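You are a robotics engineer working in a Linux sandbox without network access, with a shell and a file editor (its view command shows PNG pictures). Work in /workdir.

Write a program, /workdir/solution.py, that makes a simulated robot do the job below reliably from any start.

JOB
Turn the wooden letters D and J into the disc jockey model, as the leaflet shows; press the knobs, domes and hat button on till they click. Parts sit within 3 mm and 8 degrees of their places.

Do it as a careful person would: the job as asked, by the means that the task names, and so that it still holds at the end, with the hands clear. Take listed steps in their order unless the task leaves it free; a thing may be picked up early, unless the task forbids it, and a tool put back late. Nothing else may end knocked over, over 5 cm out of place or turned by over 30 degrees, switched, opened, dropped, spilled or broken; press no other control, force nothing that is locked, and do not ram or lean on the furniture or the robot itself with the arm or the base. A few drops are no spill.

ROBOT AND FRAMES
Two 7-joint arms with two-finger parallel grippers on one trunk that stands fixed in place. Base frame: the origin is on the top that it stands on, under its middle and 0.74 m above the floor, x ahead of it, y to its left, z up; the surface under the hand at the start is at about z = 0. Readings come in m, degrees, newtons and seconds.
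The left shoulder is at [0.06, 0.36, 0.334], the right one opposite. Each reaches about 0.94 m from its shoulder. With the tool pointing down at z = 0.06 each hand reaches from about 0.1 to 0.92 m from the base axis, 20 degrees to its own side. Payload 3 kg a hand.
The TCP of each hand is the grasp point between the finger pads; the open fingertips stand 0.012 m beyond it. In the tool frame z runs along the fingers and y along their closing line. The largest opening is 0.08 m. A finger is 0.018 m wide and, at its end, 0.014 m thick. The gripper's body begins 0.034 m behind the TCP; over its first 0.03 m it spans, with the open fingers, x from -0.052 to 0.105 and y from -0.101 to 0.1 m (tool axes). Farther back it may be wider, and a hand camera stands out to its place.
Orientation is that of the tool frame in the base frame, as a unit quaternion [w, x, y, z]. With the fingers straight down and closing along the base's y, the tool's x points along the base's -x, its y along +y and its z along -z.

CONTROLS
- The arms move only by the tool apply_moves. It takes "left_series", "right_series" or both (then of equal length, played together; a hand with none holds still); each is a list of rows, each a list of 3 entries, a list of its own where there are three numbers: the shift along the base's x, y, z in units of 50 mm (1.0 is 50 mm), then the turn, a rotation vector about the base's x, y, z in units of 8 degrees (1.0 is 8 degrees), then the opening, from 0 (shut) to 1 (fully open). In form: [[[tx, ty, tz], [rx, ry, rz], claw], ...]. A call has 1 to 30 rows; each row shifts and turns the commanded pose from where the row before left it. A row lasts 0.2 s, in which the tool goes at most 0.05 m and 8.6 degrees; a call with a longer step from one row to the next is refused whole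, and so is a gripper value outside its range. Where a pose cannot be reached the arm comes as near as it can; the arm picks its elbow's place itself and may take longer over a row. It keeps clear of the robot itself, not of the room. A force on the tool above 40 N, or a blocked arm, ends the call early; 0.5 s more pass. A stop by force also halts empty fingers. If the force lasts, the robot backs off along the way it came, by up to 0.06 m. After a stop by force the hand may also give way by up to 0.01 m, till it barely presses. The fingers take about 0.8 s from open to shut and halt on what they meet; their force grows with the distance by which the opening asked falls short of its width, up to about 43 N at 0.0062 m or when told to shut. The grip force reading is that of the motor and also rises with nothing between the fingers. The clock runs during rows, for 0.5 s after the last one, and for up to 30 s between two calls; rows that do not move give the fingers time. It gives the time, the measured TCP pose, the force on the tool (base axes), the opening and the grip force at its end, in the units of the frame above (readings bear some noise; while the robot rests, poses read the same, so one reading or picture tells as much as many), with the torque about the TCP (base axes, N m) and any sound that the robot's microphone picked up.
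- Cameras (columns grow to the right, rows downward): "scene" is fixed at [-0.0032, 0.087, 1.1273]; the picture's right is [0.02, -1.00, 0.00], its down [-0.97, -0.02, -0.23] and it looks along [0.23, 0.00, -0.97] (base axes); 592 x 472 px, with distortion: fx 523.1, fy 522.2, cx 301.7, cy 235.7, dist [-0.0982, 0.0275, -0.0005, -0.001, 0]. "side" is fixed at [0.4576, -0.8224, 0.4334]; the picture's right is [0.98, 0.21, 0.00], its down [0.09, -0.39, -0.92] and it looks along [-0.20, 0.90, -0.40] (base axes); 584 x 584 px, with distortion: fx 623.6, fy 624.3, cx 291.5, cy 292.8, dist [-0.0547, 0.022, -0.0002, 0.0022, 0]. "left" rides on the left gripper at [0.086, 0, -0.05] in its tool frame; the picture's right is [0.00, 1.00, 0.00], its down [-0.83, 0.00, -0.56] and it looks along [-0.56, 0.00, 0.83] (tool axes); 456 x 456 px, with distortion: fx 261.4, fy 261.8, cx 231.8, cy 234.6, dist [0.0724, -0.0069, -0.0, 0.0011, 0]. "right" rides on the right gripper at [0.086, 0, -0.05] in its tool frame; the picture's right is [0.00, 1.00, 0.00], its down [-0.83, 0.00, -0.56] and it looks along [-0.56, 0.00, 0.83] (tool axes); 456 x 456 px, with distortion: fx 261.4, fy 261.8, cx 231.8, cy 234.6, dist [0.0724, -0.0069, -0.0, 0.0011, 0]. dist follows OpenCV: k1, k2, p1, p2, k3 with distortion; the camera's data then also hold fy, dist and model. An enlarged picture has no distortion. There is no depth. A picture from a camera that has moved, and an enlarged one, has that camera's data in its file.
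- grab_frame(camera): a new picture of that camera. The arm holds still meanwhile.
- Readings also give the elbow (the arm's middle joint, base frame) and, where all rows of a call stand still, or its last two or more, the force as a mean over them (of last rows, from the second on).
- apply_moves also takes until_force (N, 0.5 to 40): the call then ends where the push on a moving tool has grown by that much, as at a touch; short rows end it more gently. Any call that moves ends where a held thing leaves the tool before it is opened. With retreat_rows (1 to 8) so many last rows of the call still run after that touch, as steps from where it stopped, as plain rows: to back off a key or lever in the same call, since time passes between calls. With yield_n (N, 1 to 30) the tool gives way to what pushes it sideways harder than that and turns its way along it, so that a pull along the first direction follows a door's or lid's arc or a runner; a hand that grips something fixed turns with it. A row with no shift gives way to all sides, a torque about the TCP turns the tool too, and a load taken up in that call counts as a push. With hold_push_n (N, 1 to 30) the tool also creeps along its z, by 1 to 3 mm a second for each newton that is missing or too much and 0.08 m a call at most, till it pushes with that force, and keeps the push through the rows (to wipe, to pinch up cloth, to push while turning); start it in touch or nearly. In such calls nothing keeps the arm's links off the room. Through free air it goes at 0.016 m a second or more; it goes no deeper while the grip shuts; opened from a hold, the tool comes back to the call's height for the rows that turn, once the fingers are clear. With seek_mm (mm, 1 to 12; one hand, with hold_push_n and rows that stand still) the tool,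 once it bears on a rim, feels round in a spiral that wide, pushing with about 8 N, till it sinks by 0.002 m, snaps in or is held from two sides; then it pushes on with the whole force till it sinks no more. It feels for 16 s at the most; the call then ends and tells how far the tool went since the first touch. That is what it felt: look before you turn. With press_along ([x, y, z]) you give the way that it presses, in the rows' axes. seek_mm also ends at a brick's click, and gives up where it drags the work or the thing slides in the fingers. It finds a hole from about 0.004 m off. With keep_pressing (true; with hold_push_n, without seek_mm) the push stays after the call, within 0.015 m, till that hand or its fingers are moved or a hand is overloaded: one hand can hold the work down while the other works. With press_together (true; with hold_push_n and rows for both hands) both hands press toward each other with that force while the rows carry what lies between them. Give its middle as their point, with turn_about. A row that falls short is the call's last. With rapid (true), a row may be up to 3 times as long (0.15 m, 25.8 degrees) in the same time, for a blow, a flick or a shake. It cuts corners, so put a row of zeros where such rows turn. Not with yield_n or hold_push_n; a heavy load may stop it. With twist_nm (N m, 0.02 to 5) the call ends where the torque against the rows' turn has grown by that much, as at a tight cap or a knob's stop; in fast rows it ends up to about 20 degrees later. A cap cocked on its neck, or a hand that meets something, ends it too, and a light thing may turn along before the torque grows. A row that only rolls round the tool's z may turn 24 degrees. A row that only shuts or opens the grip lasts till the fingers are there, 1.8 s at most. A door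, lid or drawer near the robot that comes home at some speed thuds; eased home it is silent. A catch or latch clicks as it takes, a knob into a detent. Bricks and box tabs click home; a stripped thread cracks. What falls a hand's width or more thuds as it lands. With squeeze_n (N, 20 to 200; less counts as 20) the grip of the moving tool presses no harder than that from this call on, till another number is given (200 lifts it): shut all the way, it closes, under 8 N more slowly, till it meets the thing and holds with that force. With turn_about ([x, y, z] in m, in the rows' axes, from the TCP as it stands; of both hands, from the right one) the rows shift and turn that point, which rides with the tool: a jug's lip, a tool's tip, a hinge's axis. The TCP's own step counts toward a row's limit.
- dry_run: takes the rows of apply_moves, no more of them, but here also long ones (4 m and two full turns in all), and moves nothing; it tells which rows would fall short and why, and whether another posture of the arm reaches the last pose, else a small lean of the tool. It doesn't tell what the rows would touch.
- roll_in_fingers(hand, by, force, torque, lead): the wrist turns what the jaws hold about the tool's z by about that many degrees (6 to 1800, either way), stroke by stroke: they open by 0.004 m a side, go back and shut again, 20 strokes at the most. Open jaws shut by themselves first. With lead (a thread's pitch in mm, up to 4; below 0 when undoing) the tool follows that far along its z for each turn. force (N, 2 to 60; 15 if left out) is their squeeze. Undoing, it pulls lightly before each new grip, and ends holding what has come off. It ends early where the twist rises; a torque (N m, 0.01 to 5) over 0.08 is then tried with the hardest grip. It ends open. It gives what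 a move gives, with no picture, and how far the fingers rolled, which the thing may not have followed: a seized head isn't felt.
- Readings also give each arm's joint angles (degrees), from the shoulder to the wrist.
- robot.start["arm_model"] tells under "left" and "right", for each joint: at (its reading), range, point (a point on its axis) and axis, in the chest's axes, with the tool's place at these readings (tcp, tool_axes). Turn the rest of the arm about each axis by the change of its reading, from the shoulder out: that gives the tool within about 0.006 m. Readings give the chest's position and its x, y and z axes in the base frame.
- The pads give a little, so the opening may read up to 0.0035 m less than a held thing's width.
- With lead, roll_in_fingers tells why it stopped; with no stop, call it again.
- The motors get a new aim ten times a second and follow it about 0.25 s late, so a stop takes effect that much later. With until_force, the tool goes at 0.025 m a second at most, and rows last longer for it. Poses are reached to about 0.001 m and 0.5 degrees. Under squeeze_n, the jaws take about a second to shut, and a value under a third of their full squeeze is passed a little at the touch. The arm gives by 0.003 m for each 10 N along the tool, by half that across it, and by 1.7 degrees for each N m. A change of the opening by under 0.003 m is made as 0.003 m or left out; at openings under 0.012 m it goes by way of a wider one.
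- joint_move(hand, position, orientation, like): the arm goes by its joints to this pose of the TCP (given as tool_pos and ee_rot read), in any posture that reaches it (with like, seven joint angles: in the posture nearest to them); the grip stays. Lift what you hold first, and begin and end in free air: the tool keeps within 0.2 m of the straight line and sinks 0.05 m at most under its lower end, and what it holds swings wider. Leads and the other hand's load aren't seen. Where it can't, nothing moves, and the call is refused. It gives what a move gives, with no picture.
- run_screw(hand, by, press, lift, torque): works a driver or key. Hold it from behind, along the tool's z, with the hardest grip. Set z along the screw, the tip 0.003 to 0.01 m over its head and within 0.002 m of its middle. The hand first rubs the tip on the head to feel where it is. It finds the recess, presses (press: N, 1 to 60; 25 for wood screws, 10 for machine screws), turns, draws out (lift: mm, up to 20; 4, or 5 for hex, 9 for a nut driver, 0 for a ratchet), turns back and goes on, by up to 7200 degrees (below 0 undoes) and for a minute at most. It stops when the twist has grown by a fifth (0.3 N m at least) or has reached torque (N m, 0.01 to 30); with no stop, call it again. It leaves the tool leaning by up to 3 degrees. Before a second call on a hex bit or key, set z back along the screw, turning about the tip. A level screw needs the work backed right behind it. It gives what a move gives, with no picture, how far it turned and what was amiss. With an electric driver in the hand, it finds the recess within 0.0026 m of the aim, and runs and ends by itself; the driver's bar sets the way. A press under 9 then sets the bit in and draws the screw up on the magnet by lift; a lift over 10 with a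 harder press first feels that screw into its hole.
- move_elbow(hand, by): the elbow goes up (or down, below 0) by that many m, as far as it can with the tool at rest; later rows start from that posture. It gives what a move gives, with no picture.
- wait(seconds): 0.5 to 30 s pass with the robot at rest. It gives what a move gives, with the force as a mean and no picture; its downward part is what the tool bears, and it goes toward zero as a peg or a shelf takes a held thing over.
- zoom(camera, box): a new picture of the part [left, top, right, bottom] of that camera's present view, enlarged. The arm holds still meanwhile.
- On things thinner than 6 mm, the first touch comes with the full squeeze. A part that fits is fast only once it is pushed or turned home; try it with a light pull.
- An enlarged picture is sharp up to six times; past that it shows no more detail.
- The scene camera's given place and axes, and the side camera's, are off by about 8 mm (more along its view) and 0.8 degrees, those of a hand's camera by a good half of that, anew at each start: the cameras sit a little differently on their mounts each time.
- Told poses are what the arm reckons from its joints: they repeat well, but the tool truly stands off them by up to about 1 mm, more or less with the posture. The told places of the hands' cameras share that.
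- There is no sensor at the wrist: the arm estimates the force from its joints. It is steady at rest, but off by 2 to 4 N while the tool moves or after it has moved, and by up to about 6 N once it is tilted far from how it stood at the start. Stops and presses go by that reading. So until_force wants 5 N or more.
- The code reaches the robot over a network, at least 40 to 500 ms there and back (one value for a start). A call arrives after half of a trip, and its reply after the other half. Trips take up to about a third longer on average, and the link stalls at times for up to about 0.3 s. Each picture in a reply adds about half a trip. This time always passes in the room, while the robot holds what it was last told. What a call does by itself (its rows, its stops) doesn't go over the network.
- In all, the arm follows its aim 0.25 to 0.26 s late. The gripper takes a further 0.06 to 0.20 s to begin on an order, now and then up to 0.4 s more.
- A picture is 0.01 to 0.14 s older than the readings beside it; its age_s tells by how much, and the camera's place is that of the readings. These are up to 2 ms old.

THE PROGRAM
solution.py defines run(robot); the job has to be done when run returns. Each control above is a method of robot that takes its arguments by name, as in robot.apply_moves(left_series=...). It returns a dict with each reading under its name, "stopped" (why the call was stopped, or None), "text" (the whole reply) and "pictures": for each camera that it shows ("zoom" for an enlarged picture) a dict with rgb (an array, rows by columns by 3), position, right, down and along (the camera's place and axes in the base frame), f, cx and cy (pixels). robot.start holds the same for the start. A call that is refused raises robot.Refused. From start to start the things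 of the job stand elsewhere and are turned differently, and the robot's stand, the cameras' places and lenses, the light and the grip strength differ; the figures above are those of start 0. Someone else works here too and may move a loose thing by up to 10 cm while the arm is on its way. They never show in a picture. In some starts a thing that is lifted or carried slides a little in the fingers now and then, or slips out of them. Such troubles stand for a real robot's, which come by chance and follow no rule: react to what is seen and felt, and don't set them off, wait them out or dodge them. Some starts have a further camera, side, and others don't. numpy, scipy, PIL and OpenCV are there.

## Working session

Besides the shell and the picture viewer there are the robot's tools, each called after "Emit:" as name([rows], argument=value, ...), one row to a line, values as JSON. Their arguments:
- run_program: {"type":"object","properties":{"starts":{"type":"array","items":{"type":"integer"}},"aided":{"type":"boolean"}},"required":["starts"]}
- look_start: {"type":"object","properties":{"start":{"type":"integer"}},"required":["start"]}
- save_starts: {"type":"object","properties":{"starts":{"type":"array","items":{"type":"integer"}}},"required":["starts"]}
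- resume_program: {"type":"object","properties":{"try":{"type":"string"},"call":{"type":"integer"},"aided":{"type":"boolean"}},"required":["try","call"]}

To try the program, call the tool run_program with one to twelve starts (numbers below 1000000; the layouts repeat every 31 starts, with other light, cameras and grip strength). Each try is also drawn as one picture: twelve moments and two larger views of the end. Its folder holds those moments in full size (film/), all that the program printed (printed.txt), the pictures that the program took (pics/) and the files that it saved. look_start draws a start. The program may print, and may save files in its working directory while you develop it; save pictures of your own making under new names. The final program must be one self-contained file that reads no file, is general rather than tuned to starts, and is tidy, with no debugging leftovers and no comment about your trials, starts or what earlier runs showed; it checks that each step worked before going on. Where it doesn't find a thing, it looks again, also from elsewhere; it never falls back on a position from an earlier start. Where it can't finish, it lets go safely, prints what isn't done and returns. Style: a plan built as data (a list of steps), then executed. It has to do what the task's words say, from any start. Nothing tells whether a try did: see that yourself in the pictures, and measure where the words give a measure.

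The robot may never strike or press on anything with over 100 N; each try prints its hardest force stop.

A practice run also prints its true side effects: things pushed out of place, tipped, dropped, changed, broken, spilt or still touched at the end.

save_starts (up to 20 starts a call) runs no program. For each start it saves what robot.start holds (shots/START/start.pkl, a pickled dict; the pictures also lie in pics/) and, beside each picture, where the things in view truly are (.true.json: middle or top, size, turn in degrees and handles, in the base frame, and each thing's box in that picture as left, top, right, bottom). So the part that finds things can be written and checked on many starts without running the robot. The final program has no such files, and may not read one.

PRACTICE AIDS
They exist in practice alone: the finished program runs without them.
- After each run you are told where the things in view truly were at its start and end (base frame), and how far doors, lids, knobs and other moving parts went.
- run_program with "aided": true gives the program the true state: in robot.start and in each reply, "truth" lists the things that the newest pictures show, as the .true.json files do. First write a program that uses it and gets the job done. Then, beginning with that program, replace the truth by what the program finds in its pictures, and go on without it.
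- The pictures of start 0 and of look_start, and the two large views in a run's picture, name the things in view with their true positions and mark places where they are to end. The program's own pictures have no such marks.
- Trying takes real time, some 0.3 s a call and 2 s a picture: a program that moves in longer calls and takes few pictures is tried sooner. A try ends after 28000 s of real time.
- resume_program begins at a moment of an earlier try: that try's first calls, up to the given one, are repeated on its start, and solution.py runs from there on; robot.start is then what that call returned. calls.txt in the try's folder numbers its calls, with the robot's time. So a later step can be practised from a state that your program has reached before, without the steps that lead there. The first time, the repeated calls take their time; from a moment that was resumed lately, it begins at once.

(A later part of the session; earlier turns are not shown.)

```bash
cd /workdir && cat src/70_cell.py
```

```text
# ----------------------------------------------------------------------------
# The robot in its room
# ----------------------------------------------------------------------------

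LOOK_DIRECTIONS = np.array([turn(2, azimuth * DEG) @ turn(1, slant * DEG) @ UP for slant, azimuths in (
    (5, [0]), (28, range(0, 360, 45)), (48, range(15, 360, 30))) for azimuth in azimuths])
CLOTH_HEIGHT = 0.045
IN_PLACE = (2.8 * MM, 7.5 * DEG)


def flattened(part):
    """The part laid exactly on the face on which it lies as near as can be seen; else as it is."""
    ups = part.kind.rests[:, 2, :3] @ part.pose[:3, :3].T
    up = ups[ups[:, 2].argmax()]
    if angle_between(up, UP) * part.shape.radius > 1.2 * MM:
        return part
    return part.moved(nudged(np.eye(4), np.r_[0, 0, 0, vector_of(rot_onto(up, UP))], part.centre))


class Cell:
    """The robot and what it knows of its surroundings."""

    def __init__(self, robot):
        self.robot, self.reply = robot, robot.start
        self.rng = np.random.default_rng(1)
        self.hands = [Hand(self, side) for side in ('left', 'right')]
        self.corner, self.doubt = None, 0.03
        self.mounts = [Body(TRUNK, np.eye(4))] + [Body(FOOT, frame(pos=hand.chain.shoulder * [1, 1, 0]))
                                                  for hand in self.hands]
        self.furniture = []  # the leaflet and the boards
        self.model = []      # the stage and the parts that stand on it
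        self.loose = []      # the other parts, as far as they are found
        self.cloth = np.zeros((0, 3))
        self.active = self.hands[0]  # the hand that moved last
        self.snaps = 0       # how many clicks were heard
        self.clicked = {}    # for each step, whether its part has clicked
        self.attempts, self.patience = Counter(), 0
        self.setbacks = 0    # since a step was last completed
        self.doubts = []     # places that need a new look

    def call(self, name, **arguments):
        reply = getattr(self.robot, name)(**arguments)
        self.reply = {**self.reply, **reply}
        self.snaps += any(line.startswith('heard') and ('snap' in line or 'click' in line)
                          for line in reply['text'].splitlines())
        return reply

    # -- keeping track of the work

    def placed(self, step):
        return next((body for body in self.model if body.step is step), None)

    def done(self, step):
        return bool(self.placed(step)) and (not step.clicks or self.clicked.get(step, False))

    def next_step(self):
        names = {body.step.name for body in self.model[1:]}
        return next((step for step in PLAN if not self.done(step) and names.issuperset(step.after)
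                     and self.attempts[step] < self.patience), None)

    def missing(self):
        """The kinds of the parts that are not known to be on the model, on the table or in a hand."""
        known = self.model[1:] + self.loose + [hand.load for hand in self.hands if hand.load]
        return list((Counter(step.kind for step in PLAN) - Counter(body.kind for body in known)).elements())

    def note_setback(self, look_again):
        self.setbacks += 1
        if self.active.lane:
            self.active.shunned.append(self.active.lane.pose)
        if look_again and self.model:
            self.doubts.append(self.active.pose[:3, 3] * [1, 1, 0])

    def forget_setbacks(self):
        self.setbacks = 0
        for hand in self.hands:
            hand.lane, hand.shunned = None, []

    @property
    def whim(self):
        """How much chance has a say in a choice, so that a new attempt differs from the last."""
        return min(0.1 * self.setbacks, 0.5)

    @property
    def least_share(self):
        """How much of a thing's outline a picture has to show; less once it was looked for again and again."""
        return max(0.66 - 0.05 * self.setbacks, 0.4)

    # -- the lie of things

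    @property
    def bodies(self):
        return self.mounts + self.furniture + self.model + self.loose

    def near(self, point, distance=0.2, without=()):
        return [body for body in self.bodies
                if body not in without and norm(body.centre - point) < body.shape.radius + distance]

    def space(self, hand, other_q=None, more=(), without=()):
        other = hand.other
        pose = other.pose if other_q is None else other.chain.tool(other_q)
        riding = other.riding_balls()
        balls = np.vstack([other.balls(other_q), np.c_[carry(pose, riding[:, :3]), riding[:, 3]]])
        balls[:, 3] += 0.02
        bodies = [body for body in self.bodies if body not in without] + list(more)
        return Space(bodies, self.cloth, self.corner - self.doubt, balls)

    def floor_under(self, points):
        """The height of the table, a board or the stage under each point."""
        floor = np.zeros(points.shape[:-1])
        for body in self.furniture + self.model[:1]:
            corners = body.shape.corners[:8]
            over = box_distance(carry(inverse(body.pose), points)[..., :2], corners.min(0)[:2], corners.max(0)[:2]) < 0
            floor = np.maximum(floor, over * corners[:, 2].max())
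        return floor

    def settled(self, part):
        """The pose of a part as it would lie: flat on a face and on its floor, if it is all but so."""
        pose = part.pose
        if part.kind.turns == ROUND:
            pose = pose @ frame(turn(2, np.arctan2(pose[2, 0], -pose[2, 1])))
        part = flattened(Body(part.kind, pose))
        sinks = np.min(part.cloud[:, 2] - self.floor_under(part.cloud))
        return shifted(part.pose, -sinks * UP) if abs(sinks) < 2.5 * MM else part.pose

    def free_spots(self, part, count=3):
        """Places with a level floor and room round them, where a part can be put down; the best first."""
        spots = np.array(list(itertools.product(np.arange(0.16, self.corner[0] - 0.12, 0.02), np.arange(-0.5, 0.51, 0.02), [0])))
        ring = turn(2, np.arange(12) * 30 * DEG) @ X
        floors = self.floor_under(spots[:, None] + np.vstack([ring * part.shape.radius * share for share in (0.5, 1.2)]))
        spots = (spots + floors[:, :1] * UP)[np.ptp(floors, axis=1) == 0]
        points = np.vstack([self.cloth] + [body.cloud for body in self.bodies if body is not part])
        room = cKDTree(points[points[:, 2] > 0.008, :2]).query(spots[:, :2])[0]
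        merit = np.minimum(room, 0.12) - 0.3 * np.abs(spots[:, 0] - 0.38) - 0.08 * np.abs(spots[:, 1])
        merit = np.where(room > part.shape.radius + 0.02, merit + self.rng.normal(0, 0.1 * self.whim, len(merit)), -np.inf)
        for _ in range(count):
            if np.isfinite(merit.max()):
                yield spots[merit.argmax()]
                merit[norm(spots - spots[merit.argmax()]) < 0.1] = -np.inf

    def move_model(self, motion, pivot):
        for body in self.model:
            body.move(level(motion, pivot))

    def hands_for(self, point):
        """The hands, the better placed first."""
        return sorted(self.hands, key=lambda hand: norm(hand.chain.shoulder - point) + 0.1 * hand.parked + bool(hand.load))

    # -- taking pictures

    def first_look(self):
        views = [View(self.call('zoom', camera=name, box=[0, 0, *picture['rgb'].shape[1::-1]])['pictures']['zoom'],
                      Camera()) for name, picture in self.robot.start['pictures'].items()]
        self.corner = find_corner(views)
        self.furniture = [Body(LEAFLET, frame(pos=self.corner + LEAFLET_FROM_CORNER))]

    def overview(self, hand, eye, target):
        """Pictures of the table from about a given place."""
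        offsets = np.array([(0, 0, 0), (-0.06, 0, 0.03), (0, -0.07 * np.sign(eye[1]), 0), (0, 0, 0.08)])
        options = [camera_poses(target, [unit(eye + offset - target)], [norm(eye + offset - target)], (22, 32))[0]
                   for offset in offsets]
        hand.other.park()
        if hand.go_to_any(np.concatenate(options), np.repeat([0, 0.6, 0.6, 0.8], len(options[0]))) is None:
            return []
        return hand.tiles(2)

    def survey(self):
        views, jitter = [], 0.04 * bool(self.model or self.setbacks)
        middle = self.corner[1] - TABLE[1] / 2
        for hand, side in zip(self.hands, (1, -1)):
            for x, y in ((0.2, 0.16), (0.46, 0.16), (0.5, 0.47), (0.26, 0.5)):
                eye = np.array([x, middle + side * y, 0.42]) + self.rng.uniform(-jitter, jitter, 3)
                views += self.overview(hand, eye, np.array([0.18 + 0.45 * x, eye[1] - 0.02 * side, 0]))
        return views

    def go_look(self, points, earlier, hands=None, without=(), distances=(0.19, 0.25)):
        """Brings a camera to where it sees points from another side than the earlier views; gives its hand, or None."""
        centre = (points.min(0) + points.max(0)) / 2
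        others = self.near(centre, without=without)
        samples = points[spread_out(points, 12)] + 0.004 * UP
        costs = [4 * np.mean(nearest_depth(others, eye, samples - eye) < 0.97) for eye in centre + 0.22 * LOOK_DIRECTIONS]
        for view in earlier:
            closeness = np.minimum(1, (0.25 / norm(view.eye - centre)) ** 2)
            costs += 3 * closeness * np.exp(-(angle_between(LOOK_DIRECTIONS, view.eye - centre) / (45 * DEG)) ** 2)
        poses, which, distance = camera_poses(centre, LOOK_DIRECTIONS, distances, (12, 28))
        high = carry(poses, np.vstack([box_corners(HAND_BOXES), 0.012 * Z + np.outer([1, -1], 0.055 * Y)]))
        high = high[..., 2].min(1) > TRAVEL_HEIGHT
        for hand in hands or self.hands_for(centre):
            hand.other.park()
            if hand.go_to_any(poses[high], (np.array(costs)[which] + 4 * distance)[high]) is not None:
                return hand

    def look(self, points, earlier, count, **options):
        """Up to count close pictures of points."""
        views = []
        for _ in range(count):
            hand = self.go_look(points, earlier + views, **options)
            if hand:
                views.append(hand.zoom_on(points, 0.022))
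        return views

    # -- finding things

    def sights(self, views, points, without=()):
        """The views that show some of the points, read for paints."""
        views = [view for view in views if view.holds(view.project(points)[0]).mean() > 0.25]
        sights = [Sight(view, self.near(points.mean(0), 0.3, without), self.corner) for view in views]
        return [sight for sight in sights if np.mean(sight.labels_at(points) != UNSEEN) > 0.25]

    def learn_from(self, body, views):
        """Improves the mount of each camera that has seen a body from three sides."""
        for hand in self.hands:
            own = [(view, [body]) for view in views if view.camera is hand.camera]
            if len(own) > 2:
                fit = fit_edges(own, self.near(body.centre, without=[body]), spread(3, 5), (2.5, 1.5, 0.8, 0.8),
                                wobble=1.0, blur=0.3, learn=True)
                if fit.share > 0.7:
                    hand.camera.correction, hand.camera.covariance = fit.lesson

    def examine(self, blob, views, keen):
        """The missing part that a blob is, if any; takes further views where it is in doubt."""
        sights = []
        for looks, most_rivalry in ((0, 0.8), (2, 0.9), (2, 0.93), (2, 1)):
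            views += self.look(blob.points, [sight.view for sight in sights], looks)
            sights = self.sights(views, blob.points)
            blobs = find_blobs(sights, np.maximum(blob.points.min(0) - 0.008, [-9, -9, 0]), blob.points.max(0) + 0.008,
                               0.0025)
            blob = next((new for new in blobs if new.colour == blob.colour), None)
            kinds = [kind for kind in dict.fromkeys(self.missing()) if blob and blob.may_be(kind)]
            if not kinds:
                return None
            findings = search(kinds, blob, sights, self.near(blob.centre), self.rng)
            if findings: say('   examine', desc(findings[0].body), 'views %d share %.2f colour %.2f rival %.2f' % (len(sights), findings[0].fit.share, findings[0].colour, rivalry(findings)))  #D
            if findings and findings[0].convincing and len(sights) > 2 and rivalry(findings) <= most_rivalry:
                break
            if not (findings and findings[0].fit.share > 0.55 or keen and most_rivalry < 0.93):
                return None
        if findings[0].plausible:
            self.learn_from(findings[0].body, [sight.view for sight in sights])
            return findings[0].body

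    def identify(self, views, middle, reach):
        """Adds the missing parts that lie within reach of a place to the loose ones."""
        views, top = list(views), max(0.08, max(body.cloud[:, 2].max() for body in self.model) + 0.04)
        low = np.maximum(middle - reach, [0, self.corner[1] - TABLE[1], 0])
        high = np.r_[np.minimum(middle + reach, self.corner)[:2], top]
        blobs = find_blobs([Sight(view, self.bodies, self.corner) for view in views], low, high, 0.004)
        cloths = [blob.points for blob in blobs if blob.volume > 0.0008 and blob.colour < WHITE]
        if cloths and not len(self.cloth):
            self.cloth = cloths[0][cloths[0][:, 2] < CLOTH_HEIGHT]
        supports = cKDTree(np.vstack([body.cloud for body in self.model]))
        blobs = [blob for blob in blobs if blob.points[:, 2].min() < 0.05 or supports.query(blob.points)[0].min() < 0.015]
        blobs.sort(key=lambda blob: (blob.points[:, 2].min() > 0.02, blob.colour))
        for keen, blob in itertools.product((False, True), blobs):
            while any(map(blob.may_be, self.missing())) and (body := self.examine(blob, views, keen)):
                goals = [step.body(self.model[0]) for step in PLAN if step.kind is body.kind and not self.placed(step)]
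                goals = [goal for goal in goals if alike(body.kind, body.pose, goal.pose, *IN_PLACE)]
                self.model += goals
                self.loose += [] if goals else [body]

    @property
    def table_middle(self):
        return self.corner - np.r_[TABLE / 2, 0]

    def find_stage(self, views):
        """Finds the stage, and by its pegs and what stands on them its front."""
        slab_pose = find_slab(views, STAGE, self.table_middle, 0.45, range(0, 180, 2)).pose
        views = [view for view in views if view.holds(view.project(carry(slab_pose, STAGE.shape.cloud))[0]).mean() > 0.2]
        if not views:
            return
        model, options = self.model or [Body(STAGE, np.eye(4))], []
        for half_turn, offset in itertools.product((0, np.pi), 11 * MM * np.array([0 * X, X, -X, Y, -Y])):
            stage = Body(STAGE, slab_pose @ frame(turn(2, half_turn), offset))
            stage = stage.moved(fit_edges([(view, [stage]) for view in views], (), spread((8, 8, 0.3), (0.05, 0.05, 2)),
                                          (9, 6, 3, 1.5), 400, 0.5, 0.3).motion)
            parts = [part.moved(stage.pose @ inverse(model[0].pose)) for part in model[1:]]
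            fit = fit_edges([(view, [Body(STAGE_PEGS, stage.pose)] + parts) for view in views], (),
                            spread((1, 1, 0.3), (0.05, 0.05, 0.3)), (2, 1), 200, 0.5, 0.3)
            options.append((fit.share, [stage] + parts))
        share, model = max(options, key=lambda option: option[0])
        say('   stage', desc(model[0]), 'share %.2f' % share)  #D
        if share > 0.5:
            self.model = model

    def find_furniture(self, views):
        def refined(body, shift, angle, reaches):
            prior = spread((shift, shift, 0.1), (0.01, 0.01, angle))
            return body.moved(fit_edges([(view, [body]) for view in views], (), prior, reaches, 400, 0.5, 0.5).motion)

        self.corner, self.doubt = find_corner(views, self.corner, (0.04, 0.04)), 0.012
        leaflet = refined(Body(LEAFLET, frame(pos=self.corner + LEAFLET_FROM_CORNER)), 15, 3, (20, 12, 6, 3, 2))
        self.find_stage(views)
        left, right = (find_slab(views, BOARD, self.table_middle + side * 0.3 * Y, 0.25, range(-20, 21), self.model)
                       for side in (1, -1))
        self.furniture = [leaflet, refined(left, 4, 1, (4, 3, 2)), Body(PEG_BOARD, refined(right, 4, 1, (4, 3, 2)).pose)]

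    # -- looking again

    def verify(self, part, views):
        """Whether a part of the model sits in its place; takes further views where in doubt, and strikes it off if not."""
        views, others = list(views), self.near(part.centre, without=[part])
        for looks in (0, 2, 2):
            views += self.look(part.cloud, views, looks, without=[part])
            sights = self.sights(views, part.cloud, [part])
            if not sights:
                continue
            turned = look_alikes(part)[2:3] if part.kind.turns == 1 else []
            findings = [weigh(body, sights, others, spread((1.2, 1.2, 3), 4)) for body in [part] + turned]
            best = findings[0]
            say('   verify', part.step.name, diff(part.pose, best.body.pose), 'views %d share %.2f of %.0f colour %.2f rival %.2f' % (len(sights), best.fit.share, best.fit.support[:, 1].sum(), best.colour, rivalry(findings)))  #D
            keep(sights[-1].view, [best.body], others)  #D
            if (best.convincing and best.fit.evidence > 15 and rivalry(findings) < 0.9
                    and alike(part.kind, best.body.pose, part.pose, *IN_PLACE)):
                return True
        if not sights or (best.plausible and rivalry(findings) < 1.1
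                          and alike(part.kind, best.body.pose, part.pose, *np.multiply(IN_PLACE, 1.3))):
            return True
        self.model.remove(part)
        return False

    def model_fit(self, views):
        return fit_edges([(view, self.model) for view in views], self.loose, spread((5, 5, 1), (0.1, 0.1, 2)),
                         (8, 5, 3, 1.5, 0.8), 120, 0.6, 0.2)

    def check_model(self, views):
        """Follows the stage if it was moved, and checks the parts on it from the top down."""
        views = [view for view in views if view.holds(view.project(self.model[0].cloud)[0]).mean() > 0.1]
        fit = self.model_fit(views) if views else None
        if fit is None or fit.support[:, 1].sum() < 300:
            return
        say('   model', diff(self.model[0].pose, fit.motion @ self.model[0].pose), 'share %.2f of %.0f' % (fit.share, fit.support[:, 1].sum()))  #D
        if fit.share > 0.5:
            self.move_model(fit.motion, self.model[0].centre)
        else:
            views = self.look_over(self.model[0].centre, 0.25)
            self.find_stage(views)
        for part in self.model[:0:-1]:
            if not any(part.step.name in other.step.after for other in self.model[1:]):
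                self.verify(part, views)

    def check_loose(self, views):
        """Forgets the loose parts that the views don't show where they were."""
        for part in list(self.loose):
            sights = self.sights(views, part.cloud, [part])
            if len(sights) > 1:
                finding = weigh(part, sights, self.near(part.centre, without=[part]))
                if not (finding.plausible and alike(part.kind, finding.body.pose, part.pose, 4 * MM, 10 * DEG)):
                    say('   forget', desc(part), 'share %.2f colour %.2f' % (finding.fit.share, finding.colour), diff(part.pose, finding.body.pose))  #D
                    self.loose.remove(part)

    def look_over(self, place, reach):
        """Pictures from three sides of all that lies within reach of a place."""
        ring = place * [1, 1, 0] + turn(2, np.arange(12) * 30 * DEG) @ (reach * X) + 0.02 * UP
        return self.look(ring, [], 3, distances=(0.32, 0.38))

    def review(self, place):
        """Looks again at what lies round a place, and further afield if a part has gone."""
        say('review', place.round(3))  #D
        views = self.look_over(place, 0.16)
        if self.model[0].shape.depth(carry(inverse(self.model[0].pose), place[None]))[0] < 0.06:
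            self.check_model(views)
        self.check_loose(views)
        self.identify(views, place, 0.2)
        if self.missing():
            self.review_table()

    def review_table(self):
        say('review table', [KNAME[k] for k in self.missing()])  #D
        views = self.survey()
        self.check_model(views)
        self.check_loose(views)
        self.identify(views, self.table_middle, TABLE[1] / 2)

    def inspect(self):
        """Looks the whole model over, and for any part that has left it."""
        points, count = np.vstack([body.cloud for body in self.model]), len(self.model)
        self.check_model(self.look(points, [], 3, without=self.model, distances=(0.32, 0.38)))
        if len(self.model) < count:
            self.review(self.model[0].centre * [1, 1, 0])
```

```bash
cd /workdir && cat src/80_work.py src/90_run.py
```

```text
# ----------------------------------------------------------------------------
# Taking a part, and leaving it
# ----------------------------------------------------------------------------

TOUCH_FORCE, GENTLE_FORCE, FIRM_FORCE, CLICK_FORCE = 5, 9, 18, 31
STIFFNESS = 3200  # of the arm, in N/m
HOME = 0.0025     # a push that ends within this of its goal has got there


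class Watch:
    """Follows a group of bodies through the pictures of one approach."""

    def __init__(self, cell, name, bodies, prior, pivot):
        self.cell, self.name, self.bodies, self.prior, self.pivot = cell, name, bodies, prior, pivot
        self.views, self.motion = [], np.eye(4)

    def add(self, view):
        self.views.append(view)
        bodies = [body.moved(self.motion) for body in self.bodies]
        fit = fit_edges([(view, bodies) for view in self.views], self.cell.near(self.pivot, without=self.bodies), self.prior,
                        WIDE_REACHES if len(self.views) < 3 else WIDE_REACHES[1:], 300, pivot=carry(self.motion, self.pivot))
        self.motion = fit.motion @ self.motion
        say('   watch', diff(frame(pos=self.pivot), self.motion @ frame(pos=self.pivot)), 'share %.2f last %.2f of %.0f' % (fit.share, fit.last_share, fit.support[-1, 1]), 'sd', (np.sqrt(np.diag(fit.covariance))[:3] / MM).round(2))  #D
        keep(view, [body.moved(self.motion) for body in self.bodies], self.cell.near(self.pivot, without=self.bodies))  #D
        if fit.refutes(self.cell.least_share):
            raise Setback(f'the {self.name} is not where it was')


def without_spin(part, motion):
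    """The part after a motion, but not spun about its axis if it is round."""
    moved = part.moved(motion)
    if part.kind.turns == ROUND:
        moved.pose[:3, :3] = rot_onto(part.pose[:3, 2], moved.pose[:3, 2]) @ part.pose[:3, :3]
    return moved


def see_load(hand, around=np.zeros((0, 3))):
    """Takes a picture of the load and of some points, and finds how it sits in the fingers: as gripped, or slid."""
    view = hand.zoom_on(np.vstack([hand.load.moved(hand.pose).cloud, around]), 0.02 if len(around) else 0.012)
    view.riders.pop()
    gripped, pivot = hand.gripped.moved(view.tool), view.tool[:3, 3]

    def fitted(part, shift, angle, reaches):
        fit = fit_edges([(view, [part])], (), spread(shift, angle, view.tool), reaches, 300, 0.05, pivot=pivot)
        return fit, without_spin(part, fit.motion)

    def slid(part):
        return fitted(part, (5, 0.4, 5), (5, 15, 5), (9, 6) + WIDE_REACHES)

    firm, loose = fitted(gripped, (0.6, 0.3, 0.6), (1, 2.5, 1), (2.5,) + FINE_REACHES), slid(gripped)
    fit, part = loose if loose[0].share > firm[0].share + 0.1 else firm
    if fit.refutes(0.75):
        motions = hand.cell.rng.normal(0, [5 * MM, 0, 5 * MM, 10 * DEG, 40 * DEG, 10 * DEG], (24, 6))
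        starts = view.tool @ nudged(np.eye(4), motions, np.zeros(3)) @ hand.gripped.pose
        best = max((slid(Body(part.kind, pose)) for pose in starts), key=lambda option: option[0].evidence)
        fit, part = best if best[0].evidence > max(1.25 * fit.evidence, 15) else (fit, part)
    view.riders.append(part)
    hand.load = part.moved(inverse(view.tool))
    say('   load', diff(hand.gripped.pose, hand.load.pose), 'firm %.2f slid %.2f got %.2f of %.0f' % (firm[0].share, loose[0].share, fit.share, fit.support[0, 1]))  #D
    keep(view, [part], [])  #D
    if not alike(part.kind, hand.load.pose, hand.gripped.pose, 2 * MM, 4 * DEG):
        hand.gripped = hand.load
    hand.load_in_doubt = fit.refutes(hand.cell.least_share)
    return view


def take(cell, move):
    """Picks up a part and lifts it into free air. If that fails, the part is left to be found anew."""
    hand, lane = move.hand, move.lanes[0]
    say('take', desc(move.part), hand.side, 'cost %.2f' % move.cost, 'w %.0f' % (lane.width / MM), 'lean %.0f/%.0f' % tuple(np.arccos(np.clip(-l.pose[2, 2], -1, 1)) / DEG for l in move.lanes))  #D
    hand.grip(lane.width + SLACK)
    hand.enter(lane)
    cell.loose.remove(move.part)
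    part = lane.part
    watch = Watch(cell, 'part', [part], spread((4, 4, 1.5), (2, 2, 6)), part.centre)
    for distance in (STANDOFF, 0, None):
        watch.add(hand.zoom_on(part.cloud, 0.012))
        part = flattened(without_spin(lane.part, watch.motion))
        if distance is not None:
            if not lane.allows(part.pose @ lane.grasp):
                cell.loose.append(part)
                raise NoWay('the part lies otherwise than planned for')
            hand.creep(backed(part.pose @ lane.grasp, distance))
    hand.grip(0)
    miss = inverse(hand.pose) @ part.pose @ lane.grasp
    say('   miss', diff(np.eye(4), miss), 'width %.1f force %.0f' % (hand.opening / MM, hand.reading('grip_force')), hand.reading('contact_force'))  #D
    if not -PAD_GIVE < hand.opening - lane.width < 2 * MM:
        hand.grip(lane.width + SLACK)
        raise Setback('the fingers did not close on the part')
    kept = frame(turn(1, vector_of(miss[:3, :3])[1]), miss[:3, 3] * [1, 0, 1])
    hand.load = hand.gripped = Body(part.kind, kept @ inverse(lane.grasp))
    hand.load_width, hand.misfits = lane.width, 0
    hand.trail = [shifted(hand.pose, lane.ways[1][-1][:3, 3] - lane.pose[:3, 3])]
    hand.glide(shifted(hand.pose, 6 * MM * UP), 0.02)
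    hand.back_out()
    see_load(hand)


def let_go(hand, lane):
    """Opens the fingers and draws them back; gives the part as it was left."""
    part, hand.load = hand.load.moved(hand.pose), None
    hand.grip(lane.width + SLACK)
    offset = hand.pose[:3, 3] - lane.pose[:3, 3]
    hand.trail = [frame(hand.pose[:3, :3], lane.ways[1][-1][:3, 3] + offset)]
    hand.glide(backed(hand.pose), 0.03)
    return part


def push(hand, goal, force):
    """Pushes down to a pose until a force has built up, and eases off; gives how far short of the pose it ended."""
    aim = shifted(goal, -(force / STIFFNESS + MM) * UP)
    stopped = hand.glide(aim, 0.012, until_force=force)
    reached = hand.pose
    say('   push %d' % force, bool(stopped), diff(goal, reached), hand.reading('contact_force'), sounds(hand.cell))  #D
    if not stopped:
        hand.play(hand.rows(reached[:3, 3] - aim[:3, 3], np.zeros(3), 2))
    return reached[2, 3] - goal[2, 3]


def footing(cell, step):
    """The stage and the parts on which a step's part stands, directly or not."""
    names = set(step.after)
    for earlier in PLAN[::-1]:
        if earlier.name in names:
            names.update(earlier.after)
    return [body for body in cell.model if body.step is None or body.step.name in names]


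def line_up(cell, hand, step, lane):
    """Brings the load to just over its peg, picture by picture; gives the tool's pose with the part home."""
    hand.enter(lane)
    seat, depth = lane.part.pose, step.depth * MM
    watch = Watch(cell, 'model', footing(cell, step), spread((3, 3, 1.5), (0.3, 0.3, 1.5)), seat[:3, 3])
    for height in (18 * MM, 5 * MM, 1 * MM):
        watch.add(see_load(hand, carry(seat, np.outer([0, depth], Z))))
        seat = level(watch.motion, watch.pivot) @ lane.part.pose
        goal = seat @ inverse(hand.load.pose)
        if hand.load_in_doubt:
            raise NoWay('it is not clear how the part sits in the fingers')
        if not lane.allows(goal):
            break
        if hand.pose[2, 3] > goal[2, 3] + depth + height:
            hand.creep(shifted(goal, (depth + height) * UP))
    cell.move_model(watch.motion, watch.pivot)
    if not lane.allows(goal):
        raise NoWay('the part or the model has shifted')
    return goal


def fit_on(cell, hand, step, lane):
    """Pushes the load home on its peg, no harder than it takes, lets go and looks at it."""
    goal, snaps = line_up(cell, hand, step, lane), cell.snaps
    hand.trail.append(hand.pose)
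    hand.misfits += 1
    short = push(hand, goal, GENTLE_FORCE)
    if short > HOME or (step.clicks and cell.snaps == snaps):
        short = push(hand, shifted(hand.pose, (goal[2, 3] - hand.pose[2, 3]) * UP), FIRM_FORCE)
    on_peg = step.depth * MM - HOME if step.clicks else HOME
    if short > on_peg:
        hand.play(hand.rows(np.zeros(3), np.zeros(3), 3), hold_push_n=12, press_along=[0, 0, -1], seek_mm=3)
        short = hand.pose[2, 3] - goal[2, 3]
        say('   seek', diff(goal, hand.pose), sounds(cell))  #D
    if short > on_peg:
        raise Setback('the part does not go home')
    let_go(hand, lane)
    cell.model.append(step.body(cell.model[0]))
    cell.clicked[step] = cell.snaps > snaps
    view = hand.zoom_on(cell.model[-1].cloud, 0.02)
    hand.back_out()
    if not cell.verify(cell.model[-1], [view]):
        raise Setback('the part does not sit as it should')


def press_home(cell, step):
    """Presses on a part with the shut fingertips until it clicks."""
    part, snaps = cell.placed(step), cell.snaps
    hand, lane = plan_press(cell, part)
    hand.grip(0)
    hand.enter(lane)
    watch = Watch(cell, 'model', footing(cell, step), spread((3, 3, 1.5), (0.3, 0.3, 1.5)), part.centre)
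    watch.add(hand.zoom_on(part.cloud, 0.04))
    above = level(watch.motion, watch.pivot) @ lane.pose
    hand.creep(backed(above))
    hand.creep(above)
    hand.trail.append(hand.pose)
    for force in (CLICK_FORCE, CLICK_FORCE + 6):
        if cell.snaps == snaps:
            short = push(hand, shifted(above, -PRESS_HOVER * UP), force)
    cell.clicked[step] = cell.snaps > snaps or abs(short) < HOME
    hand.back_out()
    if not cell.clicked[step]:
        raise Setback('the part does not click')


def set_down(cell, hand, lane):
    """Lowers the load onto a free spot until it touches, lets go and looks at it."""
    hand.enter(lane)
    see_load(hand)
    goal = lane.part.pose @ inverse(hand.load.pose)
    goal = goal if lane.allows(goal) and not hand.load_in_doubt else lane.pose
    hand.trail.append(hand.pose)
    if not hand.glide(shifted(goal, 0.012 * UP), 0.025, until_force=GUARD_FORCE):
        push(hand, goal, TOUCH_FORCE)
    part = let_go(hand, lane)
    watch = Watch(cell, 'part', [part], spread((3, 3, 1.5), 5), part.centre)
    watch.add(hand.zoom_on(part.cloud, 0.012))
    cell.loose.append(part.moved(watch.motion))
    hand.back_out()


# ----------------------------------------------------------------------------
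# Carrying out the plan
# ----------------------------------------------------------------------------

ATTEMPTS = (10, 18)  # for each step, in the first pass over the plan and by the end of the second


def prepare(cell):
    """Finds the table, how the hands' cameras sit, the stage and the parts."""
    if not cell.hands[-1].calibrated:
        cell.first_look()
        for hand in cell.hands:
            hand.calibrate()
    views = cell.survey()
    cell.find_furniture(views)
    if not cell.model:
        raise NoWay('the stage was not found')
    cell.identify(views, cell.table_middle, TABLE[1] / 2)
    if cell.missing():
        cell.review_table()


def clear_up(cell):
    """Brings the hands into free air, and looks again wherever something has gone wrong."""
    for hand in cell.hands:
        hand.back_out()
    if not cell.model:
        prepare(cell)
    while cell.doubts:
        cell.review(cell.doubts.pop())


def deliver(cell, hand, step):
    """Fits a hand's load in its place if that can be done as it is held; else puts it down."""
    lane = None
    if step and hand.load.kind is step.kind and hand.misfits < 2 and not hand.load_in_doubt:
        lane = lane_to(hand, step.goals(cell.model[0]))
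    if lane:
        fit_on(cell, hand, step, lane)
    else:
        set_down(cell, hand, lane_aside(hand))


def advance(cell, step):
    """Does the next thing that a step calls for."""
    holding = [hand for hand in cell.hands if hand.load]
    if holding:
        deliver(cell, holding[0], step)
    elif cell.placed(step):
        press_home(cell, step)
    elif not any(part.kind is step.kind for part in cell.loose):
        cell.review_table()
    else:
        move = choose_move(cell, step)
        take(cell, move)
        lane = not move.direct and not move.hand.load_in_doubt and lane_to(move.hand, move.goals)
        if lane:
            set_down(cell, move.hand, lane)
        else:
            deliver(cell, move.hand, step)


def attempt(cell, name, action, *arguments):
    """Tries an action; notes what went wrong, if anything, so that the next attempt goes another way."""
    try:
        clear_up(cell)
        action(cell, *arguments)
        return True
    except Exception as trouble:
        say('TROUBLE', name, repr(trouble), '' if isinstance(trouble, Setback) else traceback.format_exc())  #D
        print(f'{name}: {trouble}')
        cell.note_setback(look_again=not isinstance(trouble, NoWay))
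        return False


def work_on(cell, step):
    """Advances a step, unless a new look has shown that it is done or that an earlier one isn't."""
    if step is cell.next_step():
        advance(cell, step)


def assemble(cell):
    """Works through the plan, always on the first step that is open; looks the model over at the end."""
    for cell.patience in ATTEMPTS:
        for _ in range(3):
            while step := cell.next_step():
                say('==', step.name, cell.attempts[step])  #D
                attempt(cell, step.name, work_on, step)
                cell.attempts[step] += 1
                if cell.done(step):
                    cell.forget_setbacks()
                    checkpoint(cell, 's%d' % PLAN.index(step))  #D
            if attempt(cell, 'inspection', Cell.inspect) and not cell.next_step():
                break
        if all(map(cell.done, PLAN)):
            return


def finish(cell):
    """Puts down what is still held, and takes the hands out of the way."""
    for hand in cell.hands:
        if hand.load:
            deliver(cell, hand, None)
    for hand in cell.hands:
        hand.park()


def run(robot):
    cell = resumed(robot) or Cell(robot)  #D
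    cell = Cell(robot)  #F
    if any(attempt(cell, 'finding the things', clear_up) for _ in range(4)):
        checkpoint(cell, 'stock')  #D
        assemble(cell)
        any(attempt(cell, 'finishing', finish) for _ in range(4))
    undone = [step.name for step in PLAN if not cell.done(step)]
    print('Not done: ' + ', '.join(undone) if undone else 'The disc jockey model is complete.')
    say('END', undone)  #D
```

```bash
cd /workdir && cat src/40_edges.py src/45_fit.py src/55_room.py
```

```text
# ----------------------------------------------------------------------------
# Pictures, and fitting shapes to their edges
# ----------------------------------------------------------------------------

class Camera:
    """What has been learnt of a camera: how it truly sits on its mount, how sure that is, and its colour cast."""

    def __init__(self):
        self.correction = np.eye(4)
        self.covariance = np.diag([6 * MM] * 3 + [0.6 * DEG] * 3) ** 2
        self.gain = np.ones(3, np.float32)


class View:
    """A picture without distortion, with the pose of its camera and the robot's bodies that may show in it."""

    def __init__(self, picture, camera, riders=(), balls=np.zeros((0, 4))):
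        self.raw, self.camera, self.riders, self.balls = picture['rgb'], camera, list(riders), balls
        self.size = np.array(self.raw.shape[1::-1])
        self.focal = np.array([picture['f'], picture.get('fy', picture['f'])])
        self.middle = np.array([picture['cx'], picture['cy']])
        u, _, vt = np.linalg.svd(np.transpose([picture['right'], picture['down'], picture['along']]))
        self.told = frame(u @ vt, picture['position'])

    @property
    def pose(self):
        return self.told @ self.camera.correction

    @property
    def tool(self):
        return self.told @ inverse(CAMERA_MOUNT)

    @property
    def rgb(self):
        return self.raw * self.camera.gain

    @property
    def eye(self):
        return self.pose[:3, 3]

    @cached_property
    def labels(self):
        return paint_labels(cv2.GaussianBlur(self.rgb, (0, 0), 0.8), 0.14 * self.focal[0] / self.eye[2])

    @property
    def matrix(self):
        """The 3 x 4 matrix that takes points to pixels times their depth."""
        pose = self.pose
        optics = np.array([[self.focal[0], 0, self.middle[0]], [0, self.focal[1], self.middle[1]], [0, 0, 1]])
        return optics @ pose[:3, :3].T @ np.c_[np.eye(3), -pose[:3, 3]]

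    def project(self, points):
        """Pixels and depths of points."""
        matrix, shape = self.matrix, np.shape(points)[:-1]
        scaled = matrix[:, :3] @ np.reshape(points, (-1, 3)).T + matrix[:, 3:]
        return (scaled[:2] / np.maximum(scaled[2], 1e-3)).T.reshape(shape + (2,)), scaled[2].reshape(shape)

    def rays(self, pixels):
        """Rays through pixels, scaled to a depth of one."""
        back = np.linalg.inv(self.matrix[:, :3])
        return pixels @ back[:, :2].T + back[:, 2]

    def holds(self, pixels, border=0):
        x, y = pixels[..., 0], pixels[..., 1]
        return (np.minimum(x, y) >= border) & (x <= self.size[0] - 1 - border) & (y <= self.size[1] - 1 - border)

    @lru_cache(maxsize=32)
    def blurred(self, blur):
        return cv2.GaussianBlur(self.raw.astype(np.uint16) * 64, (0, 0), blur)

    def sample(self, pixels, blur=0.6):
        flat = np.asarray(pixels, np.float32).reshape(len(pixels), -1, 2)
        levels = cv2.remap(self.blurred(blur), flat, None, cv2.INTER_LINEAR, borderMode=cv2.BORDER_REPLICATE)
        return levels.reshape(pixels.shape[:-1] + (3,)) * (self.camera.gain / 64)


def trace_body(body, eye, rays):
    """Depths at which rays from an eye meet a body, with the normals and colours there (-1 on a miss)."""
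    shape, rot = body.shape, body.pose[:3, :3]
    to_centre = body.centre - eye
    near = np.nonzero((to_centre @ to_centre - shape.radius ** 2) * dot(rays, rays) < (rays @ to_centre) ** 2)[0]
    depth, normal, colour = np.full(len(rays), np.inf), np.zeros((len(rays), 3)), np.full(len(rays), -1)
    if len(near):
        depth[near], plane = shape.trace((eye - body.pose[:3, 3]) @ rot, rays[near] @ rot)
        normal[near] = shape.planes[plane, :3]
        colour[near] = np.where(np.isfinite(depth[near]), shape.colours[shape.plane_piece[plane]], -1)
    return depth, normal, colour


def in_the_way(bodies, eye, rays):
    """Those bodies that a bundle of rays comes near."""
    if not len(rays) or not bodies:
        return []
    middle = unit(rays.mean(0))
    width = np.arccos(min(1, (unit(rays) @ middle).min()))
    centres, radii = np.array([body.centre for body in bodies]) - eye, np.array([body.shape.radius for body in bodies])
    near = (angle_between(centres, middle) < width + np.arcsin(np.minimum(1, radii / norm(centres)))) | (radii > norm(centres))
    return list(itertools.compress(bodies, near))


def nearest_depth(bodies, eye, rays):
    depths = [trace_body(body, eye, rays)[0] for body in in_the_way(bodies, eye, rays)]
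    return np.min([np.full(len(rays), np.inf)] + depths, 0)


@dataclass
class Edges:
    """Samples of the edges that a shape shows in one view."""
    ends: np.ndarray      # the two corners that each lies between
    share: np.ndarray     # how far from the first to the second
    across: np.ndarray    # unit normal in the picture
    sides: np.ndarray     # colours behind and ahead along that normal, -1 for the background
    length: np.ndarray    # the pixels of edge that each stands for

    def points(self, shape):
        a, b = shape.corners[self.ends[:, 0]], shape.corners[self.ends[:, 1]]
        return a + self.share[:, None] * (b - a)

    @property
    def weight(self):
        """Borders of a colour count fully; creases, and wood against the wooden table, show less surely."""
        faint = (self.sides < 0) | (self.sides == WOOD)
        return np.where((self.sides[:, 0] == self.sides[:, 1]) | faint.all(1), 0.45, 1.0)

    def only(self, keep):
        return Edges(*(column[keep] for column in vars(self).values()))


def visible_edges(view, body, others, count):
    """Up to count samples of the outline, creases and colour borders that no other body hides."""
    shape, pose = body.shape, body.pose
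    eye = carry(inverse(pose), view.eye)
    facing = np.einsum('ekj,ej->ek', shape.edge_normals, eye - shape.corners[shape.edge_ends[:, 0]]) > 0
    ends = shape.edge_ends[(facing[:, 0] != facing[:, 1]) | (shape.sharp & facing[:, 0])]
    pixels = view.project(carry(pose, shape.corners))[0]
    run = pixels[ends[:, 1]] - pixels[ends[:, 0]]
    length = np.minimum(norm(run), 400)
    total = np.cumsum(length) + 1e-9
    spacing = max(total[-1] / count, 2.5)
    marks = (np.arange(count) + 0.5) * spacing
    marks = marks[marks < total[-1]]
    which = np.searchsorted(total, marks)
    edges = Edges(ends[which], 1 - (total[which] - marks) / length[which], unit(run[which]) @ [[0, 1], [-1, 0]],
                  np.zeros((len(which), 2), int), np.full(len(which), spacing))
    pixels, depth = view.project(carry(pose, edges.points(shape)))
    inside = view.holds(pixels, 4) & (depth > 0.02)
    edges, pixels, depth = edges.only(inside), pixels[inside], depth[inside]
    beside = np.concatenate([pixels + side * 0.8 * edges.across for side in (-1, 1, 0)])
    met, normal, colour = (a.reshape(3, len(pixels), *a.shape[1:])
                           for a in trace_body(body, view.eye, view.rays(beside)))
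    met = np.minimum(met, 9)
    stands_out = ((colour[0] != colour[1]) | (dot(normal[0], normal[1]) < np.cos(CREASE))
                  | (np.abs(met[0] - met[1]) > 6 * MM))
    edges.sides = colour[:2].T
    seen = stands_out & (met[2] > depth - 0.4 * MM) & (np.maximum(colour[0], colour[1]) >= 0)
    edges, pixels, depth = edges.only(seen), pixels[seen], depth[seen]
    beside = np.concatenate([pixels + side * 4 * edges.across for side in (-1, 1)])
    hidden = nearest_depth(list(others) + view.riders, view.eye, view.rays(beside)).reshape(2, -1).min(0)
    return edges.only(hidden > depth - 3 * MM)


def match_edges(view, edges, pixels, reach):
    """For each sample, how far along its normal the picture shows the edge, and how clearly (0 to 1)."""
    step = max(1, int(round(reach / 9)))
    half = int(np.ceil(reach / step)) + 3
    offsets = np.arange(-half, half + 1) * step
    line = pixels[:, None] + offsets[:, None] * edges.across[:, None]
    along = (edges.across @ [[0, -1], [1, 0]])[:, None] * (step + 0.5)
    rgb = sum(view.sample(line + k * along, 0.6 * step) for k in (-1, 0, 1)) / 3
    logs = np.log(rgb + 14)
    change = logs[:, 2:] - logs[:, :-2]
    brightness = change @ np.float32([1, 1, 1]) / 3
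    contrast = np.hypot(brightness, 1.5 * norm(change - brightness[..., None]))
    behind, ahead = edges.sides[:, :1], edges.sides[:, 1:]
    hsv = shades(rgb)
    like_behind, like_ahead = (likeness(hsv, np.where(a < 0, b, a), 2.0) for a, b in ((behind, ahead), (ahead, behind)))
    like_behind, like_ahead = like_behind[:, :-4], like_ahead[:, 4:]
    fits = ((0.12 + np.where(behind < 0, 1 - 0.7 * like_behind, like_behind))
            * (0.12 + np.where(ahead < 0, 1 - 0.7 * like_ahead, like_ahead)))
    strength = contrast[:, 1:-1]
    peak = (strength >= contrast[:, :-2]) & (strength >= contrast[:, 2:])
    clarity = peak * strength ** 2 / (strength ** 2 + 0.07 ** 2) * np.minimum(1, 1.5 * np.sqrt(fits))
    best = np.argmax(clarity * np.sqrt(fits * strength) * np.exp(-(offsets[2:-2] / reach) ** 2), 1)
    rows = np.arange(len(pixels))
    window = rgb[rows[:, None], best[:, None] + np.arange(5)]
    level = np.einsum('nkc,nc->nk', window, window[:, 3] - window[:, 1])
    before, middle, after = (level[:, 2:] - level[:, :-2]).T
    nudge = np.clip((after - before) / np.maximum(2 * (2 * middle - before - after), 1e-6), -0.8, 0.8)
    return offsets[best + 2] + nudge * step, clarity[rows, best]


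def motion_jacobian(view, points, across, pivot):
    """Pixels along the normals for each small shift and turn of points about a pivot."""
    local = (points - view.eye) @ view.pose[:3, :3]
    scaled = across * view.focal / local[..., 2:]
    by_shift = np.concatenate([scaled, -dot(scaled, local[..., :2])[..., None] / local[..., 2:]], -1)
    by_shift = by_shift @ view.pose[:3, :3].T
    return np.concatenate([by_shift, np.cross(points - pivot, by_shift)], -1)


def nudged(pose, motion, pivot):
    """A pose after a shift and a turn about a pivot."""
    rot = rot_of(motion[..., 3:])
    return frame(rot, pivot + motion[..., :3] - (rot @ pivot[..., None])[..., 0]) @ pose


def level(motion, pivot):
    """A motion without its tilt about a pivot."""
    return nudged(np.eye(4), np.r_[carry(motion, pivot) - pivot, 0, 0, vector_of(motion[:3, :3])[2]], pivot)


def spread(shift, angle, axes=np.eye(4)):
    """A covariance of small motions, from the likely shift in mm and turn in degrees (one value, or one per axis)."""
    root = np.kron(np.eye(2), axes[:3, :3]) * np.r_[np.broadcast_to(shift, 3) * MM, np.broadcast_to(angle, 3) * DEG]
    return root @ root.T


LOOSE = spread(15, 20)
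FINE_REACHES = (1.5, 0.8, 0.4)
WIDE_REACHES = (5, 3) + FINE_REACHES


@dataclass
class Fit:
    motion: np.ndarray      # takes the bodies from where they were thought to be to where they show
    covariance: np.ndarray
    support: np.ndarray     # per view, the millimetres of edge that were found and that were sought
    lesson: tuple           # the camera's correction and its covariance after this fit

    @property
    def share(self):
        return self.support[:, 0].sum() / max(self.support[:, 1].sum(), 1e-6)

    @property
    def last_share(self):
        return self.support[-1, 0] / max(self.support[-1, 1], 1e-6)

    def refutes(self, least_share):
        """Whether the last view should show enough of the bodies to tell, and doesn't."""
        return self.support[-1, 1] > 30 and self.last_share < least_share

    @property
    def evidence(self):
        found, sought = self.support.sum(0)
        return found - 0.8 * (sought - found)


def fit_edges(sightings, others=(), prior=LOOSE, reaches=WIDE_REACHES, count=160, wobble=0.3, blur=0.06, learn=False,
              pivot=None):
    """Moves rigid groups of bodies, one group for each view, all by one motion until their edges match the pictures.

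    Each view may be off by a wobble of its own, and each edge by a blur (in mm, like the reaches of the search).
    With learn, the mount of the camera that took all the views is estimated along with it.
    """
    camera = sightings[0][0].camera
    correction = camera.correction
    pivot = sightings[0][1][0].centre if pivot is None else pivot
    size = 12 + 3 * len(sightings)
    stiffness = np.diag(np.full(size, (wobble * MM) ** -2))
    stiffness[:6, :6] = np.linalg.inv(prior)
    stiffness[6:12, 6:12] = np.linalg.inv(camera.covariance)
    state = np.zeros(size)
    for reach in reaches:
        motion = nudged(np.eye(4), state[:6], pivot)
        rows, support = [], np.zeros((len(sightings), 2))
        for index, (view, bodies) in enumerate(sightings):
            own = slice(12 + 3 * index, 15 + 3 * index)
            group = [body.moved(shifted(motion, state[own])) for body in bodies]
            found = [(body, visible_edges(view, body, [b for b in group if b is not body] + list(others), count))
                     for body in group]
            edges = Edges(*(np.concatenate([getattr(e, name) for _, e in found]) for name in vars(found[0][1])))
            if len(edges.share) < 4:
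                continue
            points = np.vstack([carry(body.pose, e.points(body.shape)) for body, e in found])
            pixels, depth = view.project(points)
            scale = view.focal[0] * MM / np.median(depth)
            offsets, clarity = match_edges(view, edges, pixels, max(2.5, reach * scale))
            jacobian = np.zeros((len(points), size))
            jacobian[:, :6] = motion_jacobian(view, points, edges.across, pivot + state[:3])
            jacobian[:, own] = jacobian[:, :3]
            if learn:
                by_eye = -motion_jacobian(view, points, edges.across, view.eye)
                jacobian[:, 6:12] = (by_eye.reshape(-1, 3) @ view.pose[:3, :3]).reshape(-1, 6)
            noise = max(0.7, max(blur, reach / 4) * scale)
            rows.append((jacobian / noise, (offsets + jacobian @ state) / noise,
                         clarity * edges.weight * min(1, 30 / len(points))))
            close = np.abs(offsets) < max(1.5, 0.3 * scale)
            worth = edges.weight * edges.length / scale
            support[index] = worth @ (close * np.minimum(1, 2 * clarity)), worth.sum()
        information = stiffness
        if rows:
            jacobian, wanted, weight = map(np.concatenate, zip(*rows))
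            for width, power in ((3, 1), (2, 1), (1.5, 1), (1.5, 2), (1.5, 2)):
                trust = weight / (1 + ((wanted - jacobian @ state) / width) ** 2) ** power
                information = stiffness + jacobian.T @ (jacobian * trust[:, None])
                state = np.linalg.solve(information, jacobian.T @ (trust * wanted))
        camera.correction = correction @ frame(rot_of(state[9:12]), state[6:9])
    covariance = np.linalg.inv(information)
    lesson, camera.correction = (camera.correction, covariance[6:12, 6:12]), correction
    return Fit(nudged(np.eye(4), state[:6], pivot), covariance[:6, :6], support, lesson)

# ----------------------------------------------------------------------------
# The room
# ----------------------------------------------------------------------------

TABLE = np.array([0.8, 1.4])
TRUNK = Kind(painted('black', lathe([(50, 0), (50, 80)]), block((-100, 75), (-30, 30), (80, 108)),
                     *limb([(0, 0, 100), (-200, 0, 900)], 24)))
FOOT = Kind(painted('white', lathe([(74, 0), (74, 15), (60, 130)]), np.vstack([block((-155, -10), (-98, 98), (0, 18)), slab(90, 130, (0, 18))])))
LEAFLET = Kind(painted('white', block((0, 200), (-210, 210), (0, 4)), prism([(0, 4), (5, 4), (165, 259), (161, 262)], 420),
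                       prism([(130, 200), (180, 4), (190, 4), (136, 208)], 330)))
LEAFLET_FROM_CORNER = np.array([-0.211, -0.7, 0])
BOARD = Kind(painted('wood', slab(270, 240, (0, 6))))
PEG_BOARD = Kind(BOARD.pieces + painted('wood', *(slab(width, depth, (6, top)) + (x, y, 0) for x, y, width, depth, top in (
    (92, -42, 16, 16, 72), (92, -42, 8, 8, 80), (92, 79, 8, 14, 16), (-25, 89, 7, 7, 16), (-62, -96, 7, 7, 16)))))
MAP_STEP = 0.003


def warmth(rgb):
    return np.log((rgb[..., 0] + 8) / (rgb[..., 2] + 8))


def find_corner(views, guess=(0.72, 0.75), reach=(0.22, 0.35)):
    """The table's far left corner, from where its warm wood gives way to the pale walls and the leaflet."""
    pairs = []
    for step in (0.012, 0.025):
        pairs += [((-step, y, 0), (step, y, 0)) for y in np.arange(-1.38, 0, 0.03) if abs(y + 0.7) > 0.3]
        pairs += [((x, -step, 0), (x, step, 0)) for x in np.arange(-0.7, 0, 0.03)]
        slope = np.array([0.16, 0, 0.26])
        pairs += [LEAFLET_FROM_CORNER + y * Y + [-step * X, step / 2 * unit(slope)] for y in np.arange(-0.2, 0.21, 0.02)]
        pairs += [LEAFLET_FROM_CORNER + share * slope + np.outer([0.21 + step, 0.21 - step / 2], side * Y)
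                  for share in np.arange(0.03, 0.5, 0.05) for side in (1, -1)]
    pairs = np.array(pairs)
    corners = np.array(list(itertools.product(*(np.arange(a - b, a + b, 0.006) for a, b in zip(guess, reach)), [0])))
    score = np.zeros(len(corners))
    for view in views:
        for chunk in np.array_split(np.arange(len(corners)), len(corners) // 300 + 1):
            pixels, depth = view.project(corners[chunk, None, None] + pairs)
            warm = warmth(view.sample(pixels, 1.5))
            seen = (view.holds(pixels) & (depth > 0.1)).all(-1)
            score[chunk] += (seen * np.clip(warm[..., 0] - warm[..., 1] - 0.03, -0.15, 0.15)).sum(-1)
    return corners[score.argmax()]


def warmth_slopes(views, origin, size):
    """How the wood's warmth changes along x and y on a level map, averaged over the views."""
    to_world = np.array([[0, MAP_STEP, origin[0]], [MAP_STEP, 0, origin[1]], [0, 0, origin[2]], [0, 0, 1]])
    total, count = np.zeros((2, size, size), np.float32), np.full((size, size), 0.3, np.float32)
    for view in views:
        warm, wood = (cv2.warpPerspective(np.float32(layer), view.matrix @ to_world, (size, size),
                                          flags=cv2.INTER_LINEAR | cv2.WARP_INVERSE_MAP)
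                      for layer in (cv2.GaussianBlur(warmth(view.rgb), (0, 0), 1.5), view.labels == WOOD))
        seen = cv2.erode(wood, np.ones((4, 4))) > 0.5
        total += np.clip(np.gradient(warm), -0.04, 0.04) * seen
        count += seen
    return cv2.GaussianBlur(np.dstack(total / count), (0, 0), 0.8)


def find_slab(views, kind, middle, reach, yaws, taken=()):
    """The best place near a middle for a wooden slab, darker than the table, that doesn't lie across those taken."""
    half = kind.shape.corners[:8].max(0)
    size = int(2 * (reach + 0.16) / MAP_STEP)
    origin = np.r_[middle[:2] - size * MAP_STEP / 2, half[2]]
    slopes = warmth_slopes(views, origin, size)
    points = origin + MAP_STEP * np.dstack([*np.indices((size, size)), np.zeros((size, size))])
    sides = np.round(half[:2] / MAP_STEP).astype(int)
    free = (norm(points[..., :2] - middle[:2]) < reach) & (np.abs(points[..., 0] - middle[0]) < 0.25)
    for body in taken:
        local = carry(inverse(body.pose), points)[..., :2]
        free &= box_distance(local, body.shape.low[:2], body.shape.high[:2]) > 0.8 * half[:2].min()
    layers, best = np.float32(np.dstack([slopes, free])), (-1, None)
    for yaw in yaws:
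        warp = cv2.getRotationMatrix2D((size / 2, size / 2), -yaw, 1)
        turned, rot, score = cv2.warpAffine(layers, warp, free.shape), turn(2, yaw * DEG), 0
        for axis in (0, 1):
            rise = ndimage.uniform_filter1d(turned[..., :2] @ np.float32(rot[:2, axis]), 2 * sides[1 - axis], 1 - axis)
            score += sum(np.sqrt(np.maximum(side * np.roll(rise, side * sides[axis], axis), 0)) for side in (1, -1))
        spot = np.unravel_index(np.argmax(score * (turned[..., 2] == 1)), score.shape)
        if score[spot] > best[0]:
            place = middle * [1, 1, 0] + rot[:, :2] @ (np.array(spot) - size / 2) * MAP_STEP
            best = (score[spot], frame(rot, place))
    return Body(kind, best[1])
```

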